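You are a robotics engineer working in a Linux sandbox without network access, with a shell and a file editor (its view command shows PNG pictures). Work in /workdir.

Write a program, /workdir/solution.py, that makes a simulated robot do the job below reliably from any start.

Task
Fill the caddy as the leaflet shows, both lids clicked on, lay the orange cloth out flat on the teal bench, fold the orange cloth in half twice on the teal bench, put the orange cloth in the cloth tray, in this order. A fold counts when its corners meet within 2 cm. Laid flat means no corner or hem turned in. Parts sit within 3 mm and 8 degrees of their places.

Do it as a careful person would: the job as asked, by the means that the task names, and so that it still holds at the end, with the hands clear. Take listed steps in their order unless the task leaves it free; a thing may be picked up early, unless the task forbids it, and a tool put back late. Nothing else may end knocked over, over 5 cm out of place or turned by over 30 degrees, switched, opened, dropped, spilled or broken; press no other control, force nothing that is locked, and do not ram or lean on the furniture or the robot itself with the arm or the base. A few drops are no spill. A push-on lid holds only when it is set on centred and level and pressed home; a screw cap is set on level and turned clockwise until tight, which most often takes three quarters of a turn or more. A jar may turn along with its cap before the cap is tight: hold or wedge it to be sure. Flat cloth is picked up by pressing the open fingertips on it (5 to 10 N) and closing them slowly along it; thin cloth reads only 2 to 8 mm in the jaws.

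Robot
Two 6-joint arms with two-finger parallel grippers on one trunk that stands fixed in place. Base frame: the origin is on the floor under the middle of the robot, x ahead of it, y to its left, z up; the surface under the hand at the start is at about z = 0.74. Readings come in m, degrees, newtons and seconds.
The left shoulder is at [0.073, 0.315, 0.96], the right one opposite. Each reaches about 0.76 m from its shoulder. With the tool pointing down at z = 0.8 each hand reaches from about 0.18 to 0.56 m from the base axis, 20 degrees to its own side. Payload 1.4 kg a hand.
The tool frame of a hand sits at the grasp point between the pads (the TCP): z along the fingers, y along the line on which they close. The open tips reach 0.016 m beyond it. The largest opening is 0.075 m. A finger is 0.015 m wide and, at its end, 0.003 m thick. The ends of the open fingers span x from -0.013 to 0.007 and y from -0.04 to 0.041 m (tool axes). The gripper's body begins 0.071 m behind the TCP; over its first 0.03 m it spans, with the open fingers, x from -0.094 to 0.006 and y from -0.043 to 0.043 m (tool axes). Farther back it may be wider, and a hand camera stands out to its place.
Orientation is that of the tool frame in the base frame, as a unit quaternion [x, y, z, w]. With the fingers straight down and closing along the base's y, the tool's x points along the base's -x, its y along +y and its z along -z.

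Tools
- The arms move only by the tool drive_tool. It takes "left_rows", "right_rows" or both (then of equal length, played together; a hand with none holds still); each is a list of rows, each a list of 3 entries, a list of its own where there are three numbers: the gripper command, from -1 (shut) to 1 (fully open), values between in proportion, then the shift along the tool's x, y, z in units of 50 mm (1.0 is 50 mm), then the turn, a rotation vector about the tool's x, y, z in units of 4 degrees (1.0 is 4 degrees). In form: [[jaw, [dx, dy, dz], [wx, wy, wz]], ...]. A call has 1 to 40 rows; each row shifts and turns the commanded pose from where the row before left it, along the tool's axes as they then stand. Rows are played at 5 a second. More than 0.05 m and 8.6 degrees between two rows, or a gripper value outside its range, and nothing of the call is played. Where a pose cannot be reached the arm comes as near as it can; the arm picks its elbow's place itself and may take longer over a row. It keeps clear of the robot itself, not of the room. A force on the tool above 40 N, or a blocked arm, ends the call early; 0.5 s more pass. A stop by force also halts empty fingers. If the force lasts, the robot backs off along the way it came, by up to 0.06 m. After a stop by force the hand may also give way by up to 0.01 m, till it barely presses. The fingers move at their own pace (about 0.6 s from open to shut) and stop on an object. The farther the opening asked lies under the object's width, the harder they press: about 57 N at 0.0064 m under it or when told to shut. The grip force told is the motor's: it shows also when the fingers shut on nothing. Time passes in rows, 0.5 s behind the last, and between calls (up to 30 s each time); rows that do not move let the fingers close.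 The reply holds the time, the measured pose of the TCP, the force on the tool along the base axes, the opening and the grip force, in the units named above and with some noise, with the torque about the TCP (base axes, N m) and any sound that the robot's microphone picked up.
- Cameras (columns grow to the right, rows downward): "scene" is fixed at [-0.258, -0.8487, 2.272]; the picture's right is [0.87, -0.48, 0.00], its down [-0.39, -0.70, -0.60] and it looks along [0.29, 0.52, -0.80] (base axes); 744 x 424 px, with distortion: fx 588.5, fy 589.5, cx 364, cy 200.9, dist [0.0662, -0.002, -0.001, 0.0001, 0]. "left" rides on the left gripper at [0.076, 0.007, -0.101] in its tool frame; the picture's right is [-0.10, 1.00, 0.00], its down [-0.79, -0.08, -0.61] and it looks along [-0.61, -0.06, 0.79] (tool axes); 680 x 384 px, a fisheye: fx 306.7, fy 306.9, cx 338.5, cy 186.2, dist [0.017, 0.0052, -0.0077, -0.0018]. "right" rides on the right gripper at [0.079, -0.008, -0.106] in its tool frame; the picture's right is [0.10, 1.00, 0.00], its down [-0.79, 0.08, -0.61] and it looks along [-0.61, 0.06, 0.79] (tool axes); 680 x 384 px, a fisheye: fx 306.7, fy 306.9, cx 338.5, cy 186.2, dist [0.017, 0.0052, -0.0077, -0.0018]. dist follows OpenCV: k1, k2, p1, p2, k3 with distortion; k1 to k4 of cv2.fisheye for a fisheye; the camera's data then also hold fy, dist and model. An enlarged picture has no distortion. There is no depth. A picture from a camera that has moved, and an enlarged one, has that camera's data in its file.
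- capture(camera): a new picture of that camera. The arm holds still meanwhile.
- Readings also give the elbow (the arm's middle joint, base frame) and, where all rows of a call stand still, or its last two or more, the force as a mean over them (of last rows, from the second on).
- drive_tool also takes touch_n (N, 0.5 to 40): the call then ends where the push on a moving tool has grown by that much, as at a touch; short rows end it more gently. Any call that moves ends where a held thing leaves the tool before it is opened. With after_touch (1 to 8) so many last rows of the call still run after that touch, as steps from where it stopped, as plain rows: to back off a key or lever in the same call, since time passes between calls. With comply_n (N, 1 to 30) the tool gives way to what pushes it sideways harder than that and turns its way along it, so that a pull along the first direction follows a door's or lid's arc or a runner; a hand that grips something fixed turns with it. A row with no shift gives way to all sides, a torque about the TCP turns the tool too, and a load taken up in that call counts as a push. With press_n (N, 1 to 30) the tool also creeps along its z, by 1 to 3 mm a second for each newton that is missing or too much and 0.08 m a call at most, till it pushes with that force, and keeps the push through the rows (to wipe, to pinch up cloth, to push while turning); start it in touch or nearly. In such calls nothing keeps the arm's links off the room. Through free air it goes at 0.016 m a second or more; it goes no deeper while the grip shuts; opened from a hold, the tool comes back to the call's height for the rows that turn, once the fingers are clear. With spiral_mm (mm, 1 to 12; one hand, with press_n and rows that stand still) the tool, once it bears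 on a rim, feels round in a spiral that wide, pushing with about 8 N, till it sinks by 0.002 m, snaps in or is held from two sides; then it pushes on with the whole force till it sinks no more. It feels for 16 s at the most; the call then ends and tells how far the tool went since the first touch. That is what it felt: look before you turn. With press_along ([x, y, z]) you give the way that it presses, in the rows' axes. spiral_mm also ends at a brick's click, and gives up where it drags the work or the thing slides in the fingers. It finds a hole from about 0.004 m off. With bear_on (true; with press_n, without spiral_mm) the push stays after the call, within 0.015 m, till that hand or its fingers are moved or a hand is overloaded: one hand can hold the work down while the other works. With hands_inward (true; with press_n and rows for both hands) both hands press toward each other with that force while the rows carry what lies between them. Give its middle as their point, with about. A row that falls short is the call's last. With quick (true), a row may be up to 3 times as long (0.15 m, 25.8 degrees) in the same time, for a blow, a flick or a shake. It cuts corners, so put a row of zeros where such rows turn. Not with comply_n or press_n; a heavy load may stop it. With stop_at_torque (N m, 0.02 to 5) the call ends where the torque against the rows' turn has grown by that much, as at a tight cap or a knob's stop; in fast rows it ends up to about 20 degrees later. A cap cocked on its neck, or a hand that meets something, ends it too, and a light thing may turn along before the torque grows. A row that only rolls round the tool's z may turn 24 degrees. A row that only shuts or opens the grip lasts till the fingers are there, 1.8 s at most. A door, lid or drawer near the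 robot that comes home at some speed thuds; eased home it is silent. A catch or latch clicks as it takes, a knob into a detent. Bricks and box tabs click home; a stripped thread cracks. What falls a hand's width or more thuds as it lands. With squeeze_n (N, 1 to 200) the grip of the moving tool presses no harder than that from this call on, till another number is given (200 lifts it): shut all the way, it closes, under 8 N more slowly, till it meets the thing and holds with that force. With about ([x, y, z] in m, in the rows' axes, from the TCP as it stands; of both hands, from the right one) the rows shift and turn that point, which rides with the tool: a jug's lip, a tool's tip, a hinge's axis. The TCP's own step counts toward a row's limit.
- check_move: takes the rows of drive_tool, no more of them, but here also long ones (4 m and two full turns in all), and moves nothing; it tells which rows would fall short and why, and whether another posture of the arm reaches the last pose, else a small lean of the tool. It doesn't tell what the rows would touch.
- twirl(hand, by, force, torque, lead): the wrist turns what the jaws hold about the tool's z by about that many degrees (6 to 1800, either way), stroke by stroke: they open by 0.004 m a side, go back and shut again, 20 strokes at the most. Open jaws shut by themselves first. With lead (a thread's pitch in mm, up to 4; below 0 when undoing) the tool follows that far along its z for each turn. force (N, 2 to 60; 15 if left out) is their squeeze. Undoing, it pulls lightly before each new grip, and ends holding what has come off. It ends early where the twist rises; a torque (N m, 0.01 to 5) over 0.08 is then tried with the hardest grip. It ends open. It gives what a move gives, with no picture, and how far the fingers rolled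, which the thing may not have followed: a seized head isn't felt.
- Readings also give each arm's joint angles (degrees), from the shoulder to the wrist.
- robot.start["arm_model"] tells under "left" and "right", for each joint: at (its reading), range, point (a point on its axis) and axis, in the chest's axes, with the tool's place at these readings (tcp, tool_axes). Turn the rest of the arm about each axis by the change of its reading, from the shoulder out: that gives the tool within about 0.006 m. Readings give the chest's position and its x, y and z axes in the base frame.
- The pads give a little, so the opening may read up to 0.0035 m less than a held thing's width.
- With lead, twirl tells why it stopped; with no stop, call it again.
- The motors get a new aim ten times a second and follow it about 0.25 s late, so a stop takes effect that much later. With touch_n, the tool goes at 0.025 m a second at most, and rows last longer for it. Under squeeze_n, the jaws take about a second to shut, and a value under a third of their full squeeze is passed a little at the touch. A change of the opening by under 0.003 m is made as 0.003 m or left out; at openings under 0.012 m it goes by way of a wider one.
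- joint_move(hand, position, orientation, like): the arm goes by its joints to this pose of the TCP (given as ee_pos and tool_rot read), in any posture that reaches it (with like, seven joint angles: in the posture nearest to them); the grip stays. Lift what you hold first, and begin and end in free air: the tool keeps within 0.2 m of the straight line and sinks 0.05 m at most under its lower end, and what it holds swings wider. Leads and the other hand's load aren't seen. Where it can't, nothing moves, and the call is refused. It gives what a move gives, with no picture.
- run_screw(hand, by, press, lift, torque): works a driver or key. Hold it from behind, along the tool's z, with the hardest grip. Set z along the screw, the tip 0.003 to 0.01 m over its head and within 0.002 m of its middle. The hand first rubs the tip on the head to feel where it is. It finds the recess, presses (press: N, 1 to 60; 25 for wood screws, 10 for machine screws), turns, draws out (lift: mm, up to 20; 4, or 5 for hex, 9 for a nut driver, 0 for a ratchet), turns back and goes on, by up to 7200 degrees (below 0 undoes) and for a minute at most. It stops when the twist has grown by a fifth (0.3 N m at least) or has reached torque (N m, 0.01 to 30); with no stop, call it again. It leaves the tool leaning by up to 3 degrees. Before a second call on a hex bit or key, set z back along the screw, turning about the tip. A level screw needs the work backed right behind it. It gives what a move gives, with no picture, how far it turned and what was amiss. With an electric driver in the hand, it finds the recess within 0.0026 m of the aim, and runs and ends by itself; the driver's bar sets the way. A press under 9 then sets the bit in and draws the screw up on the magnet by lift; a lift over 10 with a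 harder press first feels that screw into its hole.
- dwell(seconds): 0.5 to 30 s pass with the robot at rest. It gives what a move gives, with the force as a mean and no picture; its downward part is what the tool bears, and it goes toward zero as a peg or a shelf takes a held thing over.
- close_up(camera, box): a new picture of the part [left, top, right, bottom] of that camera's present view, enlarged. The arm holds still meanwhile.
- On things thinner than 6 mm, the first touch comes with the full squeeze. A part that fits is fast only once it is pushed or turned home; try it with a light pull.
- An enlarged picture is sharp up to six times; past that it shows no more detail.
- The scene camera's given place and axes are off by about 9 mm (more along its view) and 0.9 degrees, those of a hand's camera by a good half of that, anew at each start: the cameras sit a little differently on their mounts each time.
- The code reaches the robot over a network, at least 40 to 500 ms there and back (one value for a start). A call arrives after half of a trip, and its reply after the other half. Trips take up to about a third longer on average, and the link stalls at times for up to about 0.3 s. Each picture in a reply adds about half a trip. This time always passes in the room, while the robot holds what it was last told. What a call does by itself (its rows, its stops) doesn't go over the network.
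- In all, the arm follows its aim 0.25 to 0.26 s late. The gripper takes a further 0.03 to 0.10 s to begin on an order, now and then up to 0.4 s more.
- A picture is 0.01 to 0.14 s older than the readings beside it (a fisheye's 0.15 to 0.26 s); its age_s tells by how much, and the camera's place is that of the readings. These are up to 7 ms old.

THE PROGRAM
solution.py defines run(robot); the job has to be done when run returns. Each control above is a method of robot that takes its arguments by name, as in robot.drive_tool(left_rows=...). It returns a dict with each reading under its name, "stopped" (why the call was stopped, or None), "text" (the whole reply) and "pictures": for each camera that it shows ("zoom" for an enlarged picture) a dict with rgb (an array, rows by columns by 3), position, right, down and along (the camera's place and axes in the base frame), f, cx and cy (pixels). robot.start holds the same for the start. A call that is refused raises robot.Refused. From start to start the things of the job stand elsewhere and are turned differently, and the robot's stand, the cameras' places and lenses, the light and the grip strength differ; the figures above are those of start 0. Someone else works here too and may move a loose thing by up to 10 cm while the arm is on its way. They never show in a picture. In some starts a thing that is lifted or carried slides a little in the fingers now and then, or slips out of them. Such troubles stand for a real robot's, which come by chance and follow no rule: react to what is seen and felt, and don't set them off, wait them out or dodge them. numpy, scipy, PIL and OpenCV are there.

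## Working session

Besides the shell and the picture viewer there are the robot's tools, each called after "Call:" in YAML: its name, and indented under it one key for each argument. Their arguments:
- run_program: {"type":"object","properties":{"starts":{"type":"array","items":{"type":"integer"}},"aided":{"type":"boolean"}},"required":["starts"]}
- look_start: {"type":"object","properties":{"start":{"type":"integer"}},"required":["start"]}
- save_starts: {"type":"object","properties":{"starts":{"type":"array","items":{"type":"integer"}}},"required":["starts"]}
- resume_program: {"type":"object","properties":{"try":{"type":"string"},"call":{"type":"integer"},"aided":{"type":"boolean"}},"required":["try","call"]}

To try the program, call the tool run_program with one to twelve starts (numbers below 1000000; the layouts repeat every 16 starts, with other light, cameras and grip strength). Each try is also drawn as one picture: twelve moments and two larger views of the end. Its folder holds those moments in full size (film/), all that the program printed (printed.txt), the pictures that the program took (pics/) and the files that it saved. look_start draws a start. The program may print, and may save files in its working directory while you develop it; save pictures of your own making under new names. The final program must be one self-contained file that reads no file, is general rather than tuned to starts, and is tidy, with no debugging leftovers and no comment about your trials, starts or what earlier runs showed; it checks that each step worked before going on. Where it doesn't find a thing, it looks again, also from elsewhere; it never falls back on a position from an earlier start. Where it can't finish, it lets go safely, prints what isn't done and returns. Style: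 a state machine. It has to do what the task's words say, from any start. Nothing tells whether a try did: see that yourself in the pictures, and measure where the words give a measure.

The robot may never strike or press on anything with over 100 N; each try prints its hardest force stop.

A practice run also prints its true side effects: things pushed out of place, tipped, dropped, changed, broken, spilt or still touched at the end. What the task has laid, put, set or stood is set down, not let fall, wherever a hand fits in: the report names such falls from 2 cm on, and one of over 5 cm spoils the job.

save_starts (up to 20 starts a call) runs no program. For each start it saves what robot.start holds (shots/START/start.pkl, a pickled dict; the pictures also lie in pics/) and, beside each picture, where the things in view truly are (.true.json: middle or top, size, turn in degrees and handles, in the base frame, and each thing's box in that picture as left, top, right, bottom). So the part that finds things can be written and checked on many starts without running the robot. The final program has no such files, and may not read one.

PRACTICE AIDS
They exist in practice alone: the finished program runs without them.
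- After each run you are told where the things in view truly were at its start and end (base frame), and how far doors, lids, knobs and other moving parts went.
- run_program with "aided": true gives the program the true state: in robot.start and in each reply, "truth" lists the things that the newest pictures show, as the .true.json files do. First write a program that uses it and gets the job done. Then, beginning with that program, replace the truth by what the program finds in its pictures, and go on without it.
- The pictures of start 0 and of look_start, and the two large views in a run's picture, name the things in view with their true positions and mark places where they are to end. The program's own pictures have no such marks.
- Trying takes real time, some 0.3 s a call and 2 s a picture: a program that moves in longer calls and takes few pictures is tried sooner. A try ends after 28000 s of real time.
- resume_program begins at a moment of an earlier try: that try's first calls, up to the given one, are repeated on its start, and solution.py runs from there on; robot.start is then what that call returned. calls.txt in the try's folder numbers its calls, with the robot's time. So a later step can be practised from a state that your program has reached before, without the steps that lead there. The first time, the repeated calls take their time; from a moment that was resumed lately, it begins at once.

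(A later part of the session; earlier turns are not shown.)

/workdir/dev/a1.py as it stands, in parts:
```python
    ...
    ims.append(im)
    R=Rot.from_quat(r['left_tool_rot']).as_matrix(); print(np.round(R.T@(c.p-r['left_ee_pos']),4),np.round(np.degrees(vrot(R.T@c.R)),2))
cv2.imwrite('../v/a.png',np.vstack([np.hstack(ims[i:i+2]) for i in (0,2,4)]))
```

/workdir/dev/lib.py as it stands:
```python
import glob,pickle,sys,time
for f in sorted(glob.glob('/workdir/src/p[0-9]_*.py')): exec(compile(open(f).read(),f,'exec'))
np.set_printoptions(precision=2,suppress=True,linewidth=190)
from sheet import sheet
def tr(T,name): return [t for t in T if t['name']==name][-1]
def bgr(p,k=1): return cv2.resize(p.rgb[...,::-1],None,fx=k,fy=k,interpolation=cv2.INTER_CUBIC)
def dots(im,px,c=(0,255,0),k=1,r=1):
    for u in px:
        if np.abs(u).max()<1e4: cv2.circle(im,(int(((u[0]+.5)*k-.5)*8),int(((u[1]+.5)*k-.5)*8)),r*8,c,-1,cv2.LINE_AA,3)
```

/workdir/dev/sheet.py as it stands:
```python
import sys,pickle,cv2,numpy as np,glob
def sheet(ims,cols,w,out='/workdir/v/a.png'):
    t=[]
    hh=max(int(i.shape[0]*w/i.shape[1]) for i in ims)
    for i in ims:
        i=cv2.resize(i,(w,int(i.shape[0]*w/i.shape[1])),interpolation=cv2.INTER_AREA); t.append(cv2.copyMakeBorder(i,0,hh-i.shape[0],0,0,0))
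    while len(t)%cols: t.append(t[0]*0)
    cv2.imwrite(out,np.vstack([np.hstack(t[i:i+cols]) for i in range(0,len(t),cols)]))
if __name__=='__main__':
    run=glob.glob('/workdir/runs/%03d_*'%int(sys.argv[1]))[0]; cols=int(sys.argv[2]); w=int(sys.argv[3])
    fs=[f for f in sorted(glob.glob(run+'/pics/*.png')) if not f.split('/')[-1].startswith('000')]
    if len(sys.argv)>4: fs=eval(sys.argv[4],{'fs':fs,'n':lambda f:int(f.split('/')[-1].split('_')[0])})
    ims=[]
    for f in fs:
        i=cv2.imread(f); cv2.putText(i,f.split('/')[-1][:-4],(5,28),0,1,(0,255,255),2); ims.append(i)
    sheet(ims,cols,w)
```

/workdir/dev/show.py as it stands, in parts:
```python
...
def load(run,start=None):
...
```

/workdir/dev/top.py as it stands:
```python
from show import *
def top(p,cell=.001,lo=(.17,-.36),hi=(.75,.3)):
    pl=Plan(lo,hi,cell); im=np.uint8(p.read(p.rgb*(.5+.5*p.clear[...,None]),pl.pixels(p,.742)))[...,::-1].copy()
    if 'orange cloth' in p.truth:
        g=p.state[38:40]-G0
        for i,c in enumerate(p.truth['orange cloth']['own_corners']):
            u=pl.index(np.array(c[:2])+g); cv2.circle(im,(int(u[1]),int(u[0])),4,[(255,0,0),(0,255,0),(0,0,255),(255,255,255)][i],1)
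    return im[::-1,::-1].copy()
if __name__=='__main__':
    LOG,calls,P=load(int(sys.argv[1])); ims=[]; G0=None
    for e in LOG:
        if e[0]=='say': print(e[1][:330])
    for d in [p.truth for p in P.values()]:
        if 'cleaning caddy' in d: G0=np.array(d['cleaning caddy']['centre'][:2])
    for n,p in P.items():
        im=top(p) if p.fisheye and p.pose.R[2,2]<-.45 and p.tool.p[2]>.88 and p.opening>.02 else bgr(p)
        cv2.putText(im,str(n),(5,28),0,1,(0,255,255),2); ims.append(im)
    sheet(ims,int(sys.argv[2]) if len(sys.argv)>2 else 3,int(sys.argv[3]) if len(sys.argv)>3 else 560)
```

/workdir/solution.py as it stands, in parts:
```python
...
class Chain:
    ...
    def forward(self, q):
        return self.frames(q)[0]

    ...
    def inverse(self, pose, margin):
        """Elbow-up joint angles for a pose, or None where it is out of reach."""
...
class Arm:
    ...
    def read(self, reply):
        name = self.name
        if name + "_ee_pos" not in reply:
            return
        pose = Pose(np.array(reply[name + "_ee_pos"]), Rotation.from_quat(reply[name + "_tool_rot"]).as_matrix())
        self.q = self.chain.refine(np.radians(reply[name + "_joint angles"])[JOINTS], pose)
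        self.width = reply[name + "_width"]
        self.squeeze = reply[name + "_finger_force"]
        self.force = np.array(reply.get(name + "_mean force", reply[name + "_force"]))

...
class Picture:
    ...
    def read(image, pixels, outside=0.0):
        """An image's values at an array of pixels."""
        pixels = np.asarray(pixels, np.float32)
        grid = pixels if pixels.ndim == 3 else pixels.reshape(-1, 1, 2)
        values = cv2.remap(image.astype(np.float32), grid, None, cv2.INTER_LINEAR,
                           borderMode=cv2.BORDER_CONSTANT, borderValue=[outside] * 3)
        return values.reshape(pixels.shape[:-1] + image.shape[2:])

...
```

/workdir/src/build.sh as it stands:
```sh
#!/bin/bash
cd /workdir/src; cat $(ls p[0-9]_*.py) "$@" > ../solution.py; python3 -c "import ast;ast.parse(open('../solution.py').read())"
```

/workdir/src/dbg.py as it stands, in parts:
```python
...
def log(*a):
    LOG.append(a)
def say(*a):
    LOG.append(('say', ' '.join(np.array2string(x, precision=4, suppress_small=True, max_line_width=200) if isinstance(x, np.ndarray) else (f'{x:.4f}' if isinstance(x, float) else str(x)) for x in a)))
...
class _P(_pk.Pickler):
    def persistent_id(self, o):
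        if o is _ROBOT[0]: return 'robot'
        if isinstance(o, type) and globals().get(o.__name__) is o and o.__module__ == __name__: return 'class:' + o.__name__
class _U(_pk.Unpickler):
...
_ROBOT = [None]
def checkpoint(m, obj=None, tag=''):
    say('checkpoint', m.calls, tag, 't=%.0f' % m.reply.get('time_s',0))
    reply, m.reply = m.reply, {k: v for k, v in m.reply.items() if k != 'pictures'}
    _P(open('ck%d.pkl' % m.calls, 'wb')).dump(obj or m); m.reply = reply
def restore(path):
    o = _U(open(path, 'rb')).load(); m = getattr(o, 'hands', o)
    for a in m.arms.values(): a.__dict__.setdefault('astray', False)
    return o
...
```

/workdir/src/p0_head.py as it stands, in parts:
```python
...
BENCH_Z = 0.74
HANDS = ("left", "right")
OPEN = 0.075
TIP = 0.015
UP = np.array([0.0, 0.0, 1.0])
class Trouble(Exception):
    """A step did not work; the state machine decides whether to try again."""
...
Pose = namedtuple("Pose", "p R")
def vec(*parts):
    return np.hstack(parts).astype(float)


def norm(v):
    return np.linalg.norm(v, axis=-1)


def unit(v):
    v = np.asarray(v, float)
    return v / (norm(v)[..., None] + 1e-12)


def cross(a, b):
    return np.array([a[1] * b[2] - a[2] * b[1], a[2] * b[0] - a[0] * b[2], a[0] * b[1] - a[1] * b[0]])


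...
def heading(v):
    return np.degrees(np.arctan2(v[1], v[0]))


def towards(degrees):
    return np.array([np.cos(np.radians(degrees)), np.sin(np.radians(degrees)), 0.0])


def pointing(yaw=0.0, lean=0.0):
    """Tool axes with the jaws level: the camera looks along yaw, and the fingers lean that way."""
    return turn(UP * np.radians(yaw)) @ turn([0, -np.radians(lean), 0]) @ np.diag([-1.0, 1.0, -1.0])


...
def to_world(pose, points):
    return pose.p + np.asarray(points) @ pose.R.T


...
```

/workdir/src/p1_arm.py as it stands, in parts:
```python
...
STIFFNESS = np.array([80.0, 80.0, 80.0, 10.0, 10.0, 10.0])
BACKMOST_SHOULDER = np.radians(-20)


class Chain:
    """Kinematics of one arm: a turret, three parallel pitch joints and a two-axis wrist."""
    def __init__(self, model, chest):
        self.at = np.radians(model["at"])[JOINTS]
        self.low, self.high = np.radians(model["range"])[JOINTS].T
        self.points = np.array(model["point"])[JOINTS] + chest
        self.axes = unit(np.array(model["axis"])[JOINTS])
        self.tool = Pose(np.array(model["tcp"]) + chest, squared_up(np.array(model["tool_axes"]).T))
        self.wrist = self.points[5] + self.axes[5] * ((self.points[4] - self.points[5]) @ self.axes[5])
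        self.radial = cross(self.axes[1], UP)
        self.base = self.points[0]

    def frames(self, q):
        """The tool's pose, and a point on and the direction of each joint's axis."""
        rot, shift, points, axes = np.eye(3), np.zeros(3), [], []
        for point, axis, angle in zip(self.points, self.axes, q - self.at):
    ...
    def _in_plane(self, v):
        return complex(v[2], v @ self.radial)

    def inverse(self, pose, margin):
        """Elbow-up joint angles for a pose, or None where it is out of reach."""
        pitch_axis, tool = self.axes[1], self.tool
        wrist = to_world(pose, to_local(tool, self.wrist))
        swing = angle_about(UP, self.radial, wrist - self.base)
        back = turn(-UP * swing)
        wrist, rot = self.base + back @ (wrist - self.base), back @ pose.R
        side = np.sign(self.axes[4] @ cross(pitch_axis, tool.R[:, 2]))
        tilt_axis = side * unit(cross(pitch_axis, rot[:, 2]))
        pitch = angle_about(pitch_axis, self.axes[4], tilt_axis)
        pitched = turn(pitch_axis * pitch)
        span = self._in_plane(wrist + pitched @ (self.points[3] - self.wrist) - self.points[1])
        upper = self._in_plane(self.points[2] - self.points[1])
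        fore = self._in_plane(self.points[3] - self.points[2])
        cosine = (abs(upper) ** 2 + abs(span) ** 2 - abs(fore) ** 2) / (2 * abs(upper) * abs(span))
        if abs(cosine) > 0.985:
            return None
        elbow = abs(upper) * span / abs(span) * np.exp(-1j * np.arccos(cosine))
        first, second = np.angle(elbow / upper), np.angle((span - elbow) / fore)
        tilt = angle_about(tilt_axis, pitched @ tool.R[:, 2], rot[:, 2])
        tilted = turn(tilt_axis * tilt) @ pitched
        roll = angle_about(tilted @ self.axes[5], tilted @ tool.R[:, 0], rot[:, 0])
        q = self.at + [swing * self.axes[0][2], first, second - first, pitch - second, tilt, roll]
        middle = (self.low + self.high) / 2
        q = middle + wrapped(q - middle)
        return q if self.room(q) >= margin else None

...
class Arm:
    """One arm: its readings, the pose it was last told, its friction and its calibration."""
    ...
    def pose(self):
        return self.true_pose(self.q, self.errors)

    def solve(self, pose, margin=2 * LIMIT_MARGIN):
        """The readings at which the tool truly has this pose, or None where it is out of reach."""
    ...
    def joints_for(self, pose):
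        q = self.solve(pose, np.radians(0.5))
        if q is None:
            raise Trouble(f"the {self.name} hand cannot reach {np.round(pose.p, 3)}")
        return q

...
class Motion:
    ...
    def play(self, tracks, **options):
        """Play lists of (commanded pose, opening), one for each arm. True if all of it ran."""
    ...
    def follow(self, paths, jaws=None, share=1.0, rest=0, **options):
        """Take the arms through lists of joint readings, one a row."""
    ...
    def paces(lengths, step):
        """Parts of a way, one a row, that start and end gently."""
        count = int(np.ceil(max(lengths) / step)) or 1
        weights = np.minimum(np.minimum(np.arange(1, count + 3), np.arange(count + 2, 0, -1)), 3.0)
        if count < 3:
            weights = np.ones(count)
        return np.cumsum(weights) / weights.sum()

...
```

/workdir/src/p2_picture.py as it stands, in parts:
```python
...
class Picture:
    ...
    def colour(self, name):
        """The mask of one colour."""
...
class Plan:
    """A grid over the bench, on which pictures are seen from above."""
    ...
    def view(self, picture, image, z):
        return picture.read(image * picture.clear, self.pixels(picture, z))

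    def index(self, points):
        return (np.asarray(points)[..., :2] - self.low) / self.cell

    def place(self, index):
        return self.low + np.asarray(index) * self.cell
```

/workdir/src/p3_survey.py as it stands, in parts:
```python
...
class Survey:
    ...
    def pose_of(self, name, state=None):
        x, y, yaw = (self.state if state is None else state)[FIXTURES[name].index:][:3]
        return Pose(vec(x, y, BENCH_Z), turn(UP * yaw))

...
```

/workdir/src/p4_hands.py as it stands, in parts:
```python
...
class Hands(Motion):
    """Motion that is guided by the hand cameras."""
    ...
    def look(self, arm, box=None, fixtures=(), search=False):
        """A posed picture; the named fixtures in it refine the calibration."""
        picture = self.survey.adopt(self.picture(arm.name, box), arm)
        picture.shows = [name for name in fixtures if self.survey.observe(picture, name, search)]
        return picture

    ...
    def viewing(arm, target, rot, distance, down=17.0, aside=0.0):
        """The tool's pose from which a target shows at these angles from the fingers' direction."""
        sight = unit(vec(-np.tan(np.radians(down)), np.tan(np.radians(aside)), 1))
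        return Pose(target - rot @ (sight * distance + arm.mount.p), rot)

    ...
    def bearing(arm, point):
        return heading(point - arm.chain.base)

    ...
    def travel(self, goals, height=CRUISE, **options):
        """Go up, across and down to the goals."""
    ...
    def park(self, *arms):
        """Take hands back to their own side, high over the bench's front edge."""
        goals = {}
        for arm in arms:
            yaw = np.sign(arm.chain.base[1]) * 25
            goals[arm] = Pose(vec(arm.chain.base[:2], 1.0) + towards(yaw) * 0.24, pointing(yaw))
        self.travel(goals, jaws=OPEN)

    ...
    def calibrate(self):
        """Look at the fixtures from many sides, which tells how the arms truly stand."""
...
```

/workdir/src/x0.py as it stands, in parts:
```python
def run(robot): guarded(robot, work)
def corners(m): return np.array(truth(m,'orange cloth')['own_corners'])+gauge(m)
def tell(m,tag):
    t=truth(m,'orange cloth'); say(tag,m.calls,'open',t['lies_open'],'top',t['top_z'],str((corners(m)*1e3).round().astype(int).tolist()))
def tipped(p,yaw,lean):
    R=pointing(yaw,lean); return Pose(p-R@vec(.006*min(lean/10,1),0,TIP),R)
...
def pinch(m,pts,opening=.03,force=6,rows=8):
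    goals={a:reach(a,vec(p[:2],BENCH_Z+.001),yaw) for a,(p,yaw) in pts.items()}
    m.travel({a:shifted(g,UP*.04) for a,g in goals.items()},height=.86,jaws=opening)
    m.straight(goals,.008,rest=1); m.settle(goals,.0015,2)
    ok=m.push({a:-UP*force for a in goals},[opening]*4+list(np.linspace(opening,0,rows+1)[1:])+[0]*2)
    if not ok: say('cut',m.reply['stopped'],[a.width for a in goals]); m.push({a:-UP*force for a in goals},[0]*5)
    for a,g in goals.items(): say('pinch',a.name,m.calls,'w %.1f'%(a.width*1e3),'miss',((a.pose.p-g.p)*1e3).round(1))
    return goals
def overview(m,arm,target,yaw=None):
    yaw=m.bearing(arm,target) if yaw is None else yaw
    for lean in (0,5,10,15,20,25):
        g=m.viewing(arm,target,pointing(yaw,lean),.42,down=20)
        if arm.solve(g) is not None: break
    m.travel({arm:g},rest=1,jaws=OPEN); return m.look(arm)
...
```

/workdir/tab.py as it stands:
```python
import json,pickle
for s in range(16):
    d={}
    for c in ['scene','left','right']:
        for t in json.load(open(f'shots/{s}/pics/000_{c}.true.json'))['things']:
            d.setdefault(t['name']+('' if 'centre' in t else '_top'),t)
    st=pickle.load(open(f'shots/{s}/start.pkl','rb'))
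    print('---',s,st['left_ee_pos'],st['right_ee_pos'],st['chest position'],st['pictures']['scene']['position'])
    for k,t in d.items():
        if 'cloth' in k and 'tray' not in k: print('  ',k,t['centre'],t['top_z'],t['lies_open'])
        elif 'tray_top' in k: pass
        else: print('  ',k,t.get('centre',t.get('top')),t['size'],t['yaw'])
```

```bash
cd /workdir/src; cat >> x0.py <<'E'
def stance(arm):
    R=arm.pose.R; yaw=heading(cross(R[:,1],UP)); lean=np.degrees(np.arctan2(R[:,2]@towards(yaw),-R[2,2]))
    return to_world(arm.pose,vec(.006*np.clip(lean/10,0,1),0,TIP)),yaw,lean
def sweep(m,ways,step=.015,least=0,**o):
    """ways: {arm:[(tip,yaw),...]}"""
    knots={a:np.array([vec(*stance(a)[:2])]+[vec(*w) for w in way]) for a,way in ways.items()}
    lengths=np.max([norm(np.diff(k,axis=0)*[1,1,1,.004]) for k in knots.values()],0)+1e-6
    at=vec(0,np.cumsum(lengths)); parts=m.paces([at[-1]],step)*at[-1]; paths={}
    for a,k in knots.items():
        rows=np.column_stack([np.interp(parts,at,c) for c in k.T])
        need=[next((l for l in range(least,100,3) if a.solve(tipped(r[:3],r[3],l)) is not None),None) for r in rows]
        if None in need: raise Trouble(f'no reach {a.name} {rows[need.index(None)]}')
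        need=vec(stance(a)[2],need); i=np.arange(len(need)); leans=(need[None]-3*np.abs(i[:,None]-i[None])).max(1)[1:]
        paths[a]=[a.joints_for(tipped(r[:3],r[3],l)) for r,l in zip(rows,leans)]
    ok=m.follow(paths,**o)
    if not ok: say('sweep cut',m.reply['stopped'],m.reply['text'][-300:])
    return ok
E
cat > x1.py <<'E'
def work(robot):
    m=restore('/workdir/runs/015_start2/ck42.pkl'); L,R=m.left,m.right
    t,yaw,_=stance(L)
    sweep(m,{L:[(t+UP*.08,yaw),(vec(.43,.02,1.19),-40)]},.02,rest=5); say('w',L.width,stance(L))
    m.travel({R:Pose(vec(.30,-.22,1.04),pointing(60,65))},rest=1); m.look(R); tell(m,'hang'); say('tool',L.pose.p); checkpoint(m)
    m.park(R)
    sweep(m,{L:[(vec(.42,-.2,1.17),-50),(vec(.42,.13,.76),-50)]},.015)
    overview(m,R,vec(.45,-.08,.74)); tell(m,'laid'); say('w',L.width); checkpoint(m)
E
./build.sh dbg.py x0.py x1.py; tail -3 ../runs/015_start2/calls.txt
```

```text
42 91.5 s drive_tool
43 93.9 s drive_tool
44 96.6 s drive_tool
```

Call:
resume_program:
  try: "015_start2"
  call: 42
  aided: true

```text
start 2: the program ran to its end; ended at 99 s after 1 calls; force stops 0; side effects: wiping cloth is still touched; picture: runs/016_start2/film.png
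truly, at the start (base frame, m): blue pump dispenser middle [0.413, 0.322, 0.777], turned -68.0 degrees; white swab tube middle [0.389, 0.248, 0.779], turned -22.0 degrees; yellow cleaner dropper middle [0.452, 0.469, 0.785], turned -152.0 degrees; red dust blower middle [0.48, 0.157, 0.79], turned -32.0 degrees; steel dispenser lid middle [0.352, 0.42, 0.747], turned -159.0 degrees; green tube lid middle [0.309, 0.345, 0.747], turned 142.0 degrees; orange cloth middle [0.433, -0.058, 0.758], its own corners [[0.456, -0.034, 0.741], [0.484, -0.102, 0.741], [0.317, -0.062, 0.741], [0.383, 0.083, 0.742]], 31% lying open; teal bench top [0.54, 0.05, 0.74], turned -90.0 degrees; cloth tray top [0.435, -0.35, 0.744], turned -90.0 degrees; cleaning caddy middle [0.535, 0.31, 0.753], turned -90.0 degrees; cloth tray middle [0.435, -0.35, 0.752], turned -90.0 degrees; leaflet middle [0.71, 0.327, 0.873], turned -91.0 degrees
truly, at the end (base frame, m): blue pump dispenser middle [0.413, 0.322, 0.777], turned -68.0 degrees; white swab tube middle [0.389, 0.248, 0.779], turned -22.0 degrees; yellow cleaner dropper middle [0.452, 0.469, 0.785], turned -152.0 degrees; red dust blower middle [0.48, 0.157, 0.79], turned -32.0 degrees; steel dispenser lid middle [0.352, 0.42, 0.747], turned -159.0 degrees; green tube lid middle [0.309, 0.345, 0.747], turned 142.0 degrees; orange cloth middle [0.453, 0.018, 1.001], its own corners [[0.443, 0.02, 0.935], [0.468, -0.042, 0.806], [0.371, 0.062, 0.935], [0.429, 0.045, 1.192]], 15% lying open; teal bench top [0.54, 0.05, 0.74], turned -90.0 degrees; cloth tray top [0.435, -0.35, 0.744], turned -90.0 degrees; cloth tray middle [0.435, -0.35, 0.752], turned -90.0 degrees
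Traceback (most recent call last):
  File "solution.py", line 975, in guarded
    try: work(robot)
         ~~~~^^^^^^^
  File "solution.py", line 1026, in work
    m.travel({R:Pose(vec(.30,-.22,1.04),pointing(60,65))},rest=1); m.look(R); tell(m,'hang'); say('tool',L.pose.p); checkpoint(m)
    ~~~~~~~~^^^^^^^^^^^^^^^^^^^^^^^^^^^^^^^^^^^^^^^^^^^^^^^^^^^^^
  File "solution.py", line 855, in travel
    overs = {arm: self.raised(arm, goal, height) for arm, goal in goals.items()}
                  ~~~~~~~~~~~^^^^^^^^^^^^^^^^^^^
  File "solution.py", line 850, in raised
    raise Trouble(f"the {arm.name} hand has no room above {np.round(pose.p, 3)}")
<run_path>.Trouble: the right hand has no room above [ 0.3  -0.22  1.04]
```

```bash
cd /workdir/dev; sed -i 's/ims=\[\]; G0=None/ims=[]; G0=np.array([.535,.31])/' top.py; python3 top.py 16 2 800
```

```text
w 0.0020 (array([0.43174821, 0.02268904, 1.18874864]), np.float64(-39.6416230862916), np.float64(53.46131163191893))
Traceback (most recent call last):
  File "solution.py", line 975, in guarded
    try: work(robot)
         ~~~~^^^^^^^
  File "solution.py", line 1026, in work
    m.travel({R:Pose(vec(.30,-.22,1.04),pointing(60,65))},rest=1); m.look(R); tell(m,'hang'); say('tool',L.pose.p); checkpoint(m)
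  File "/workdir/dev/top.py", line 18, in <module>
    sheet(ims,int(sys.argv[2]) if len(sys.argv)>2 else 3,int(sys.argv[3]) if len(sys.argv)>3 else 560)
    ~~~~~^^^^^^^^^^^^^^^^^^^^^^^^^^^^^^^^^^^^^^^^^^^^^^^^^^^^^^^^^^^^^^^^^^^^^^^^^^^^^^^^^^^^^^^^^^^^^
  File "/workdir/dev/sheet.py", line 4, in sheet
    hh=max(int(i.shape[0]*w/i.shape[1]) for i in ims)
ValueError: max() iterable argument is empty
```

View /workdir/v/a.png

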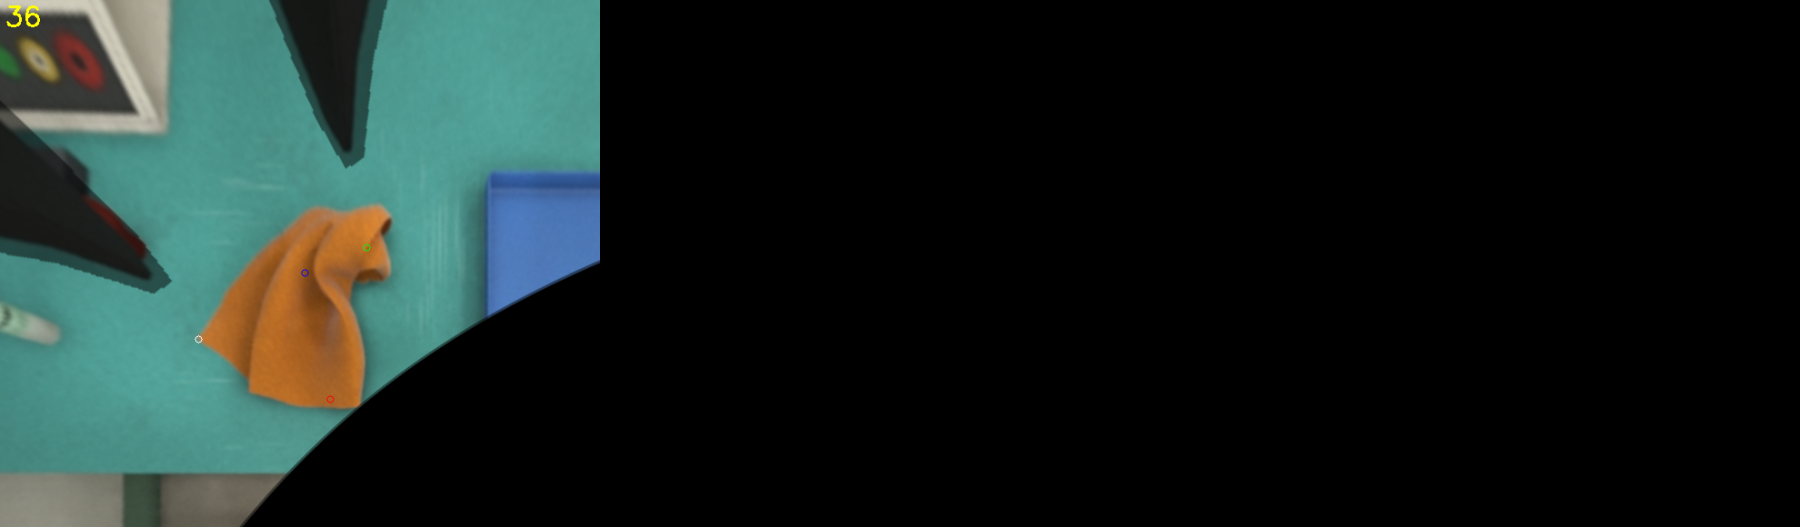

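```bash
cd /workdir/dev; cat > fake.py <<'E'
"""kinematic dry run: python3 fake.py RUN_START CALL"""
import sys,pickle,os,numpy as np,copy
from scipy.spatial.transform import Rotation as Ro
G={'__name__':'sol'}; exec(compile(open('/workdir/solution.py').read(),'solution.py','exec'),G)
class Fake:
    class Refused(Exception): pass
    def __init__(s,run,call):
        LOG=pickle.load(open(f'/workdir/runs/{run}/log.pkl','rb')); C=[e for e in LOG if e[0]=='call' and e[1]<=call]
        st=pickle.load(open('/workdir/shots/%d/start.pkl'%(int(run.split('start')[1])%16),'rb'))
        s.start={**st,**[e[4] for e in C if 'left_ee_pos' in e[4]][-1]}; s.start['pictures']=st['pictures']; s.t=0; s.n=0
        s.arms={n:G['Arm'](n,st) for n in ('left','right')}
        for a in s.arms.values(): a.read(s.start); a.told=a.chain.forward(a.q)
        s.truth=[t for e in C for t in e[4].get('truth',[])]
    def reply(s,**k):
        s.n+=1; r={'time_s':s.t,'stopped':None,'text':'','pictures':{},'truth':s.truth}
        for n,a in s.arms.items():
            p=a.chain.forward(a.q); q=np.zeros(7); q[G['JOINTS']]=np.degrees(a.q)
            r.update({n+'_ee_pos':p.p,n+'_tool_rot':Ro.from_matrix(p.R).as_quat(),n+'_joint angles':q,n+'_width':max(a.jaw,.002),n+'_finger_force':0,n+'_force':np.zeros(3),n+'_torque':np.zeros(3)})
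        r.update(k); return r
    def drive_tool(s,**k):
        for n,a in s.arms.items():
            rows=k.get(n+'_rows') or []
            for j,d,w in rows:
                a.told=G['Pose'](a.told.p+a.told.R@np.array(d)*.05,a.told.R@G['turn'](np.radians(w)*4)); a.jaw=(j+1)/2*.075
                q=a.chain.inverse(a.told,-.01)
                if q is None: print('UNREACHABLE',s.n,n,a.told.p)
                else: a.q=a.q+np.sign(q-a.q)*np.maximum(np.abs(q-a.q)-a.drag[1],0)
            if rows: dt=len(rows)*.2
        s.t+=dt+.8; return s.reply()
    def joint_move(s,hand,position,orientation,like=None):
        a=s.arms[hand]; a.told=G['Pose'](np.array(position),Ro.from_quat(orientation).as_matrix()); return s.reply()
    def dwell(s,seconds): s.t+=seconds; return s.reply()
    def pic(s,camera):
        d=dict(s.start['pictures'][camera])
        if camera in s.arms:
            a=s.arms[camera]; t=a.chain.forward(a.q); R=t.R@a.mount.R
            d.update(position=t.p+t.R@a.mount.p,right=R[:,0],down=R[:,1],along=R[:,2])
        return d
    def capture(s,camera): return s.reply(pictures={camera:s.pic(camera)})
    def close_up(s,camera,box): return s.reply(pictures={'zoom':s.pic(camera)})
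os.makedirs('/tmp/fake',exist_ok=True); os.chdir('/tmp/fake')
r=Fake(sys.argv[1],int(sys.argv[2])); G['run'](r); print('calls',r.n,'t %.0f'%r.t)
if len(sys.argv)>3: print(open('say.txt').read())
E
cd ../src; cat > x1.py <<'E'
def work(robot):
    m=restore('/workdir/runs/015_start2/ck42.pkl'); L,R=m.left,m.right
    t,yaw,_=stance(L)
    sweep(m,{L:[(t+UP*.08,yaw),(vec(.43,.02,1.19),-40)]},.02,rest=5); say('w',L.width,stance(L))
    m.travel({R:Pose(vec(.48,-.22,1.02),pointing(85,70))},rest=1); m.look(R); tell(m,'hang'); say('tool',L.pose.p); checkpoint(m)
    m.park(R)
    sweep(m,{L:[(vec(.40,-.2,1.17),-50),(vec(.42,.11,.76),-50)]},.015)
    overview(m,R,vec(.45,-.08,.74)); tell(m,'laid'); say('w',L.width); checkpoint(m)
E
./build.sh dbg.py x0.py x1.py; cd ../dev; python3 fake.py 015_start2 42
```

```text
UNREACHABLE 4 left [0.42386649 0.0051899  1.21350037]
UNREACHABLE 4 left [ 0.41630044 -0.05246065  1.20770868]
UNREACHABLE 4 left [ 0.41051757 -0.09550392  1.20329222]
UNREACHABLE 4 left [ 0.41188719 -0.07860236  1.03283456]
UNREACHABLE 4 left [ 0.41284389 -0.07039427  1.02051941]
calls 8 t 35
```

```bash
cd /workdir/src; python3 - <<'E'
s=open('x0.py').read()
s=s.replace("if a.solve(tipped(r[:3],r[3],l)) is not None),None)","if a.solve(tipped(r[:3],r[3],l)) is not None and a.solve(tipped(r[:3]+unit(r[:3]-a.chain.points[1])*.012,r[3],l)) is not None),None)")
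open('x0.py','w').write(s)
E
./build.sh dbg.py x0.py x1.py; cd ../dev; python3 fake.py 015_start2 42
```

```text
calls 8 t 35
```

Call:
resume_program:
  try: "015_start2"
  call: 42
  aided: true

```text
start 2: the program ran to its end; ended at 126 s after 8 calls; force stops 0; side effects: wiping cloth is still touched; picture: runs/017_start2/film.png
truly, at the start (base frame, m): blue pump dispenser middle [0.413, 0.322, 0.777], turned -68.0 degrees; white swab tube middle [0.389, 0.248, 0.779], turned -22.0 degrees; yellow cleaner dropper middle [0.452, 0.469, 0.785], turned -152.0 degrees; red dust blower middle [0.48, 0.157, 0.79], turned -32.0 degrees; steel dispenser lid middle [0.352, 0.42, 0.747], turned -159.0 degrees; green tube lid middle [0.309, 0.345, 0.747], turned 142.0 degrees; orange cloth middle [0.433, -0.058, 0.758], its own corners [[0.456, -0.034, 0.741], [0.484, -0.102, 0.741], [0.317, -0.062, 0.741], [0.383, 0.083, 0.742]], 31% lying open; teal bench top [0.54, 0.05, 0.74], turned -90.0 degrees; cloth tray top [0.435, -0.35, 0.744], turned -90.0 degrees; cleaning caddy middle [0.535, 0.31, 0.753], turned -90.0 degrees; cloth tray middle [0.435, -0.35, 0.752], turned -90.0 degrees; leaflet middle [0.71, 0.327, 0.873], turned -91.0 degrees
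truly, at the end (base frame, m): blue pump dispenser middle [0.413, 0.322, 0.777], turned -68.0 degrees; white swab tube middle [0.389, 0.248, 0.779], turned -22.0 degrees; yellow cleaner dropper middle [0.452, 0.469, 0.785], turned -152.0 degrees; red dust blower middle [0.48, 0.157, 0.79], turned -32.0 degrees; steel dispenser lid middle [0.352, 0.42, 0.747], turned -159.0 degrees; green tube lid middle [0.309, 0.345, 0.747], turned 142.0 degrees; orange cloth middle [0.422, -0.068, 0.757], its own corners [[0.434, -0.089, 0.774], [0.442, -0.25, 0.761], [0.38, -0.033, 0.741], [0.425, 0.125, 0.773]], 41% lying open; teal bench top [0.54, 0.05, 0.74], turned -90.0 degrees; cloth tray top [0.435, -0.35, 0.744], turned -90.0 degrees; cleaning caddy middle [0.535, 0.31, 0.753], turned -90.0 degrees; leaflet middle [0.71, 0.327, 0.873], turned -91.0 degrees; cloth tray middle [0.435, -0.35, 0.752], turned -90.0 degrees
```

```bash
cd /workdir/dev; python3 top.py 17 2 700
```

```text
w 0.0020 (array([0.43071365, 0.02383224, 1.1912005 ]), np.float64(-39.58387393508242), np.float64(56.56631626311753))
hang 45 open 0.1400 top 1.2060 [[437, 22, 936], [459, -38, 808], [360, 27, 936], [419, 42, 1194]]
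tool [0.4231 0.0294 1.2043]
checkpoint 45  t=0
laid 50 open 0.4100 top 0.7880 [[426, -92, 775], [434, -253, 761], [372, -36, 741], [417, 122, 773]]
w 0.0020
checkpoint 50  t=0
```

View /workdir/v/a.png

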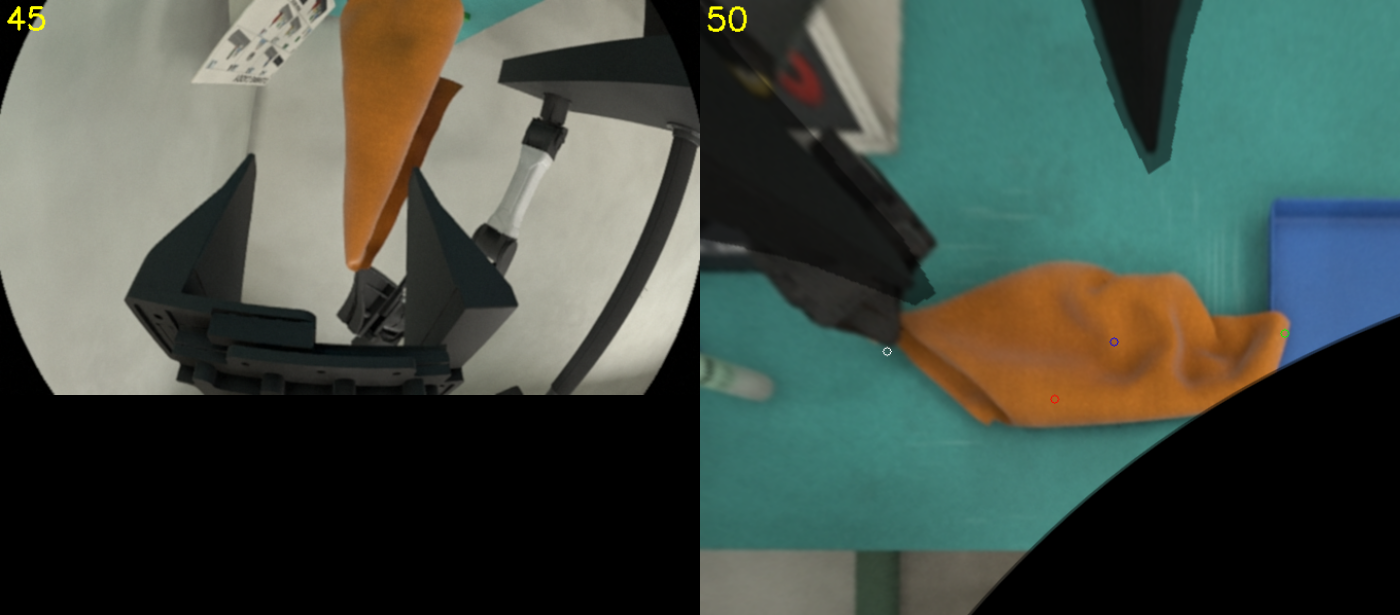

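```bash
cd /workdir/src; cat > x3.py <<'E'
CLOTH=.28
ZONE=Plan((0.14,-0.55),(0.8,0.5),0.002)
def layout(robot):
    c=np.array([t for t in robot.start['truth'] if t['name']=='orange cloth'][0]['own_corners'])
    return int(np.argmin([np.abs(np.array([t for t in _js(s) if t['name']=='orange cloth'][0]['own_corners'])-c).sum() for s in range(16)]))
def _js(s):
    import json; T=json.load(open(f'/workdir/shots/{s}/pics/000_scene.true.json')); return T if isinstance(T,list) else T.get('things',T)
def site(m):
    return vec(.43,m.survey.pose_of('tray').p[1]+.30,BENCH_Z)
def watch(m,arm,target):
    yaw=m.bearing(arm,target)
    for lean,dist in itertools.product((0,5,10,15,20,25),(.46,.42,.38)):
        g=m.viewing(arm,target,pointing(yaw,lean),dist,down=24)
        if arm.solve(g) is not None and g.p[0]>.16: return g
    raise Trouble('no view')
def see(m,target,tag=''):
    m.travel({a:watch(m,a,target+vec(0,.05*s,0)) for a,s in ((m.left,1),(m.right,-1))},height=.88,rest=1,jaws=OPEN)
    P=[m.look(a) for a in (m.left,m.right)]
    orange=np.max([ZONE.view(p,p.colour('orange'),BENCH_Z+.002) for p in P],0)>.5
    bare=np.max([ZONE.view(p,p.colour('teal')|p.colour('blue'),BENCH_Z+.002) for p in P],0)>.5
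    mask=cv2.morphologyEx(np.uint8(orange&~bare),cv2.MORPH_OPEN,np.ones((2,2)))
    mask=np.uint8(orange&~bare)
    c=max(cv2.findContours(mask,cv2.RETR_EXTERNAL,cv2.CHAIN_APPROX_NONE)[0],key=cv2.contourArea)
    outline=ZONE.place(c[:,0,::-1]); hull=ZONE.place(cv2.convexHull(c)[:,0,::-1])
    idx=np.array(list(itertools.combinations(range(len(hull)),4))); q=hull[idx]
    d1,d2=q[:,2]-q[:,0],q[:,3]-q[:,1]; quad=q[np.abs(d1[:,0]*d2[:,1]-d1[:,1]*d2[:,0]).argmax()]
    area=cv2.contourArea(c)*ZONE.cell**2
    log('see',m.calls,tag,outline,quad); tell(m,tag); say('  area %.2f'%(area/CLOTH**2),'sides',(norm(quad-np.roll(quad,1,0))*1e3).round())
    return outline,np.column_stack([quad,[BENCH_Z]*4])
def inward(outline,c,r=.04):
    near=outline[norm(outline-c[:2])<r]; return unit(vec(near.mean(0)-c[:2],0))
def pair(quad,side):
    o=np.argsort(quad[:,0]*side)[2:]; return sorted(quad[o],key=lambda p:-p[1])
def tips(m): return [stance(a)[0] for a in (m.left,m.right)]
def spread(m,outline,quad,side,turn_in=30):
    L,R=m.left,m.right; s=site(m); a,b=pair(quad,side); yaws=(side*turn_in,-side*turn_in)
    pinch(m,{arm:(c+inward(outline,c)*.018,y) for arm,c,y in zip((L,R),(a,b),yaws)},.05,6,10)
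    ta,tb=tips(m); half=norm(ta-tb)/2; mid=(ta+tb)/2; Y=vec(0,1,0)
    def both(*ws): return {arm:[(p+Y*h*k,y) for p,h in ws] for arm,k,y in zip((L,R),(1,-1),yaws)}
    top=vec(s[:2],1.07)
    sweep(m,{L:[(ta+UP*.05,yaws[0]),(top+Y*half,yaws[0])],R:[(tb+UP*.05,yaws[1]),(top-Y*half,yaws[1])]},.02)
    while half<.135:
        half=min(half+.008,.135); sweep(m,both((top,half)),.02,rest=1); ta,tb=tips(m)
        say('  half',half,'is',norm(ta-tb)/2,'F',L.force.round(1),R.force.round(1),L.width,R.width)
        if half-norm(ta-tb)/2>.005: break
    half=norm(ta-tb)/2-.003
    X=vec(side,0,0)
    sweep(m,both((vec(s[:2],1.05)-X*.15,half),(vec(s[:2],.99)-X*.13,half),(vec(s[:2],.80)+X*.07,half),(vec(s[:2],.75)+X*.13,half)),.015,rest=1)
    say('  laid',L.width,R.width); release(m,(L,R))
def release(m,arms,opening=.045):
    m.play({a:[(a.told,opening)]*3 for a in arms})
    sweep(m,{a:[(stance(a)[0]+UP*.06,stance(a)[1])] for a in arms},.015)
def fold1(m,outline,quad,turn_in,inside,opening,extra):
    L,R=m.left,m.right; far,near=pair(quad,1),pair(quad,-1); yaws=(turn_in,-turn_in); mid=quad.mean(0)
    pinch(m,{arm:(c+unit(mid-c)*inside,y) for arm,c,y in zip((L,R),far,yaws)},opening,6,10)
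    ways={}
    for arm,n,y in zip((L,R),near,yaws):
        t=stance(arm)[0]; e=n+unit(mid-n)*inside
        ways[arm]=[((t+e)/2+(t-e)/2*np.cos(a)+UP*(.10*np.sin(a)+.012*a/np.pi),y) for a in np.linspace(0,np.pi,9)[1:]]
    sweep(m,ways,.012,rest=1); say('  ends',[w[-1][0].round(3) for w in ways.values()])
    for a in (L,R): m.look(a)
    tell(m,'held'); release(m,(L,R))
def work(robot):
    k=layout(robot); m=Hands(robot); m.calibrate(); checkpoint(m); m.truth={**{t['name']:t for t in robot.start['truth']},**m.truth}
    o,q=see(m,site(m),'heap'); spread(m,o,q,-1); checkpoint(m)
    o,q=see(m,site(m),'one'); spread(m,o,q,1); checkpoint(m)
    o,q=see(m,site(m),'two'); checkpoint(m)
    fold1(m,o,q,*{0:(0,.018,.05,0),2:(40,.018,.05,0),10:(0,.012,.04,0),12:(40,.012,.04,0),4:(-45,.018,.05,0),14:(-45,.012,.04,0)}[k]); checkpoint(m)
    see(m,site(m),'folded')
E
./build.sh dbg.py x0.py x3.py; cd ../dev
cat > reachtest.py <<'E'
from lib import *
st=pickle.load(open('/workdir/shots/0/start.pkl','rb')); L,R=Arm('left',st),Arm('right',st)
def tipped(p,yaw,lean):
    R=pointing(yaw,lean); return Pose(p-R@vec(.006*min(lean/10,1),0,TIP),R)
for arm,y in ((L,.04),(L,.2),(R,-.24),(R,-.05)):
  for x,z in ((.29,.74),(.57,.74),(.28,1.05),(.58,1.05)):
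    print(arm.name,x,y,z,[(yaw,next((l for l in range(-30,100,3) if arm.solve(tipped(vec(x,y,z),yaw,l)) is not None),None),next((l for l in range(99,-30,-3) if arm.solve(tipped(vec(x,y,z),yaw,l)) is not None),None)) for yaw in (-90,-45,0,45,90)])
E
python3 reachtest.py; python3 ../tab.py | cut -c1-120 | head -20
```

```text
left 0.29 0.04 0.74 [(-90, -30, 75), (-45, -30, 57), (0, -30, 81), (45, -30, 39), (90, None, None)]
left 0.57 0.04 0.74 [(-90, 36, 90), (-45, 24, 84), (0, 24, 84), (45, None, None), (90, -30, -21)]
left 0.28 0.04 1.05 [(-90, 21, 96), (-45, 18, 48), (0, 24, 93), (45, None, None), (90, None, None)]
left 0.58 0.04 1.05 [(-90, 81, 96), (-45, 51, 99), (0, 51, 99), (45, None, None), (90, None, None)]
left 0.29 0.2 0.74 [(-90, -30, 63), (-45, -30, 39), (0, -30, 42), (45, -30, 60), (90, -30, 12)]
left 0.57 0.2 0.74 [(-90, 6, 66), (-45, 12, 81), (0, 12, 75), (45, 9, 90), (90, -30, 15)]
left 0.28 0.2 1.05 [(-90, None, None), (-45, 18, 27), (0, 18, 27), (45, None, None), (90, None, None)]
left 0.58 0.2 1.05 [(-90, None, None), (-45, 45, 99), (0, 39, 99), (45, 60, 99), (90, None, None)]
right 0.29 -0.24 0.74 [(-90, -30, 21), (-45, -30, 66), (0, -30, 36), (45, -30, 42), (90, -30, 51)]
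right 0.57 -0.24 0.74 [(-90, -30, 27), (-45, 9, 87), (0, 9, 75), (45, 9, 84), (90, -6, 54)]
right 0.28 -0.24 1.05 [(-90, None, None), (-45, None, None), (0, 18, 24), (45, 18, 27), (90, None, None)]
right 0.58 -0.24 1.05 [(-90, None, None), (-45, 54, 99), (0, 39, 99), (45, 45, 99), (90, None, None)]
right 0.29 -0.05 0.74 [(-90, None, None), (-45, -30, 42), (0, -30, 81), (45, -30, 57), (90, -30, 75)]
right 0.57 -0.05 0.74 [(-90, -30, -21), (-45, 60, 66), (0, 24, 84), (45, 21, 84), (90, 36, 87)]
right 0.28 -0.05 1.05 [(-90, None, None), (-45, None, None), (0, 24, 93), (45, 18, 45), (90, 21, 96)]
right 0.58 -0.05 1.05 [(-90, None, None), (-45, None, None), (0, 51, 99), (45, 51, 99), (90, 81, 96)]Traceback (most recent call last):
  File "/workdir/dev/../tab.py", line 5, in <module>
    for t in json.load(open(f'shots/{s}/pics/000_{c}.true.json'))['things']:
                       ~~~~^^^^^^^^^^^^^^^^^^^^^^^^^^^^^^^^^^^^^
FileNotFoundError: [Errno 2] No such file or directory: 'shots/0/pics/000_scene.true.json'
```

```bash
cd /workdir; python3 - <<'E'
import json,numpy as np
for s in range(16):
    T={}
    for c in ('scene','left','right'):
        for t in json.load(open(f'shots/{s}/pics/000_{c}.true.json'))['things']:
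            if 'centre' in t or 'bench' in t['name']: T[t['name']]=t
    b=T['teal bench']['top']; 
    print(s,b[:2],'cloth',T['orange cloth']['centre'][:2],[(n.split()[0][:2]+n.split()[-1][:1],t['centre'][0],round(t['centre'][1]-b[1],2)) for n,t in T.items() if n.split()[0] in('blue','white','yellow','red','steel','green') and t['centre'][1]-b[1]<.16])
E
```

```text
0 [0.49, 0.1] cloth [0.378, -0.047] [('grl', 0.36, 0.09)]
1 [0.54, 0.0] cloth [0.488, -0.067] [('yed', 0.304, 0.16), ('reb', 0.551, 0.01), ('grl', 0.417, 0.09)]
2 [0.54, 0.05] cloth [0.433, -0.058] [('reb', 0.48, 0.11)]
3 [0.54, 0.1] cloth [0.509, 0.019] [('bld', 0.459, 0.09), ('yed', 0.38, 0.1), ('stl', 0.316, 0.05)]
4 [0.49, 0.05] cloth [0.409, -0.073] []
5 [0.54, 0.1] cloth [0.479, -0.048] [('bld', 0.544, 0.02), ('wht', 0.347, 0.1), ('stl', 0.29, 0.15), ('grl', 0.53, 0.1)]
6 [0.54, 0.1] cloth [0.458, -0.004] [('wht', 0.333, 0.09), ('yed', 0.475, 0.07)]
7 [0.54, 0.2] cloth [0.464, 0.045] [('bld', 0.286, 0.02), ('reb', 0.408, 0.11), ('grl', 0.48, 0.03)]
8 [0.49, 0.05] cloth [0.379, -0.032] [('reb', 0.467, 0.1), ('stl', 0.299, 0.1)]
9 [0.54, 0.2] cloth [0.478, 0.11] [('reb', 0.457, 0.06), ('grl', 0.442, 0.13)]
10 [0.54, 0.0] cloth [0.515, -0.117] [('wht', 0.282, 0.09), ('reb', 0.478, 0.06), ('grl', 0.397, 0.09)]
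11 [0.54, 0.05] cloth [0.456, -0.045] [('bld', 0.545, 0.01), ('stl', 0.6, 0.1)]
12 [0.54, 0.0] cloth [0.415, -0.126] [('wht', 0.476, 0.09)]
13 [0.44, 0.1] cloth [0.417, 0.025] [('wht', 0.331, 0.1), ('stl', 0.269, 0.15), ('grl', 0.214, 0.02)]
14 [0.54, 0.1] cloth [0.497, -0.021] [('bld', 0.307, 0.0), ('wht', 0.379, 0.1), ('reb', 0.54, 0.1)]
15 [0.49, 0.1] cloth [0.458, -0.008] [('reb', 0.448, 0.1)]
```

```bash
cd /workdir/src; python3 - <<'E'
s=open('x3.py').read()
s=s.replace("    orange=np.max(","    if 'FAKE' in globals():\n        q=site(m)+.14*np.array([[1,1,0],[1,-1,0],[-1,-1,0],[-1,1,0.]]) if tag!='heap' else corners(m)*[1,1,0]+UP*.74\n        return np.vstack([np.linspace(q[i],q[i-1],100) for i in range(4)])[:,:2],q\n    orange=np.max(")
s=s.replace("a,b=pair(quad,side); yaws=(side*turn_in,-side*turn_in)","a,b=pair(quad,side); yaws=(-turn_in,turn_in)")
s=s.replace("spread(m,o,q,1)","spread(m,o,q,1,10)")
s=s.replace("vec(s[:2],1.05)-X*.15","vec(s[:2],1.03)-X*.13").replace("vec(s[:2],.99)-X*.13","vec(s[:2],.985)-X*.13")
s=s.replace("def fold1(m,outline,quad,turn_in,inside,opening,extra):","def fold1(m,outline,quad,turn_in,inside,opening,side):").replace("far,near=pair(quad,1),pair(quad,-1); yaws=(turn_in,-turn_in)","far,near=pair(quad,side),pair(quad,-side); yaws=(-turn_in,turn_in)")
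s=s[:s.index("def work")]+'''def work(robot):
    if 'FAKE' in globals(): k=FAKE; m=restore('/workdir/runs/010_start2/ck33.pkl')
    else: k=layout(robot); m=Hands(robot); m.calibrate(); checkpoint(m); m.truth={**{t['name']:t for t in robot.start['truth'] if 'centre' in t},**m.truth}
    o,q=see(m,site(m),'heap'); spread(m,o,q,-1); checkpoint(m)
    o,q=see(m,site(m),'one'); spread(m,o,q,1,10); checkpoint(m)
    o,q=see(m,site(m),'two'); checkpoint(m)
    fold1(m,o,q,*{0:(0,.018,.05,1),2:(40,.018,.05,1),4:(40,.018,.05,-1),8:(0,.018,.05,-1),12:(40,.012,.04,1),15:(40,.012,.04,-1)}[k]); checkpoint(m)
    see(m,site(m),'folded')
'''
open('x3.py','w').write(s)
s=open('../dev/fake.py').read()
s=s.replace("G={'__name__':'sol'}","G={'__name__':'sol','FAKE':int(os.environ.get('K',0))}")
open('../dev/fake.py','w').write(s)
E
./build.sh dbg.py x0.py x3.py; cd ../dev; for k in 0 2 4 8; do K=$k python3 fake.py 010_start2 33; done
```

```text
UNREACHABLE 37 right [ 0.5679155  -0.17148248  0.87983734]
UNREACHABLE 37 right [ 0.56780017 -0.1715281   0.88531084]
calls 56 t 114
UNREACHABLE 37 right [ 0.5679155  -0.17148248  0.87983734]
UNREACHABLE 37 right [ 0.56780017 -0.1715281   0.88531084]
calls 56 t 114
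UNREACHABLE 37 right [ 0.5679155  -0.17148248  0.87983734]
UNREACHABLE 37 right [ 0.56780017 -0.1715281   0.88531084]
calls 56 t 114
UNREACHABLE 37 right [ 0.5679155  -0.17148248  0.87983734]
UNREACHABLE 37 right [ 0.56780017 -0.1715281   0.88531084]
calls 56 t 114
```

```bash
cd /workdir/dev; python3 - <<'E'
from lib import *
st=pickle.load(open('/workdir/shots/0/start.pkl','rb'))
for n in HANDS:
    c=Arm(n,st).chain; print(np.degrees(c.low),np.degrees(c.high),np.degrees(c.at))
    up=c._in_plane(c.points[2]-c.points[1]); fo=c._in_plane(c.points[3]-c.points[2]); print(abs(up),abs(fo),np.degrees(c.at[2]-np.angle(fo/up)))
E
```

```text
[-148.  -88.    2.  -88.    2. -118.] [173. 118. 175.  88. 178. 118.] [-49.68   2.09 106.76  71.15  90.63 -48.85]
0.26397658266977864 0.2522157168560847 13.760500465263105
[-148.  -88.    2.  -88.    2. -118.] [173. 118. 175.  88. 178. 118.] [48.88 25.7  76.4  77.63 89.33 47.86]
0.26400177862078505 0.2522754955647974 13.75113844348851
```

```bash
cd /workdir/src; python3 - <<'E'
s=open('p1_arm.py').read()
s=s.replace("""        self.base = self.points[0]

""","""        self.base = self.points[0]
        self.upper, self.fore = (self._in_plane(link) for link in np.diff(self.points[1:4], axis=0))
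        self.low[2] = self.at[2] - np.angle(self.fore / self.upper) + LEAST_BEND

""")
s=s.replace("""        upper = self._in_plane(self.points[2] - self.points[1])
        fore = self._in_plane(self.points[3] - self.points[2])
""","""        upper, fore = self.upper, self.fore
""")
s=s.replace("abs(cosine) > 0.985","abs(cosine) >= 1")
s=s.replace("BACKMOST_SHOULDER = np.radians(-20)\n","BACKMOST_SHOULDER = np.radians(-20)\nLEAST_BEND = np.radians(15)\n")
open('p1_arm.py','w').write(s)
s=open('dbg.py').read()
s=s.replace("for a in m.arms.values(): a.__dict__.setdefault('astray', False)","for a in m.arms.values(): a.__dict__.setdefault('astray', False); a.chain=Chain(_ROBOT[0].start['arm_model'][a.name], np.array(_ROBOT[0].start['chest position'])) if not hasattr(a.chain,'upper') and 'FAKE' in globals() else a.chain")
open('dbg.py','w').write(s)
s=open('x0.py').read()
s=s.replace(" and a.solve(tipped(r[:3]+unit(r[:3]-a.chain.points[1])*.012,r[3],l)) is not None","")
open('x0.py','w').write(s)
E
./build.sh dbg.py x0.py x3.py; cd ../dev; for k in 0 4; do K=$k python3 fake.py 010_start2 33; done
```

```text
UNREACHABLE 34 right [ 0.53363845 -0.18272778  0.7992111 ]
calls 56 t 115
UNREACHABLE 34 right [ 0.53363845 -0.18272778  0.7992111 ]
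calls 56 t 115
```

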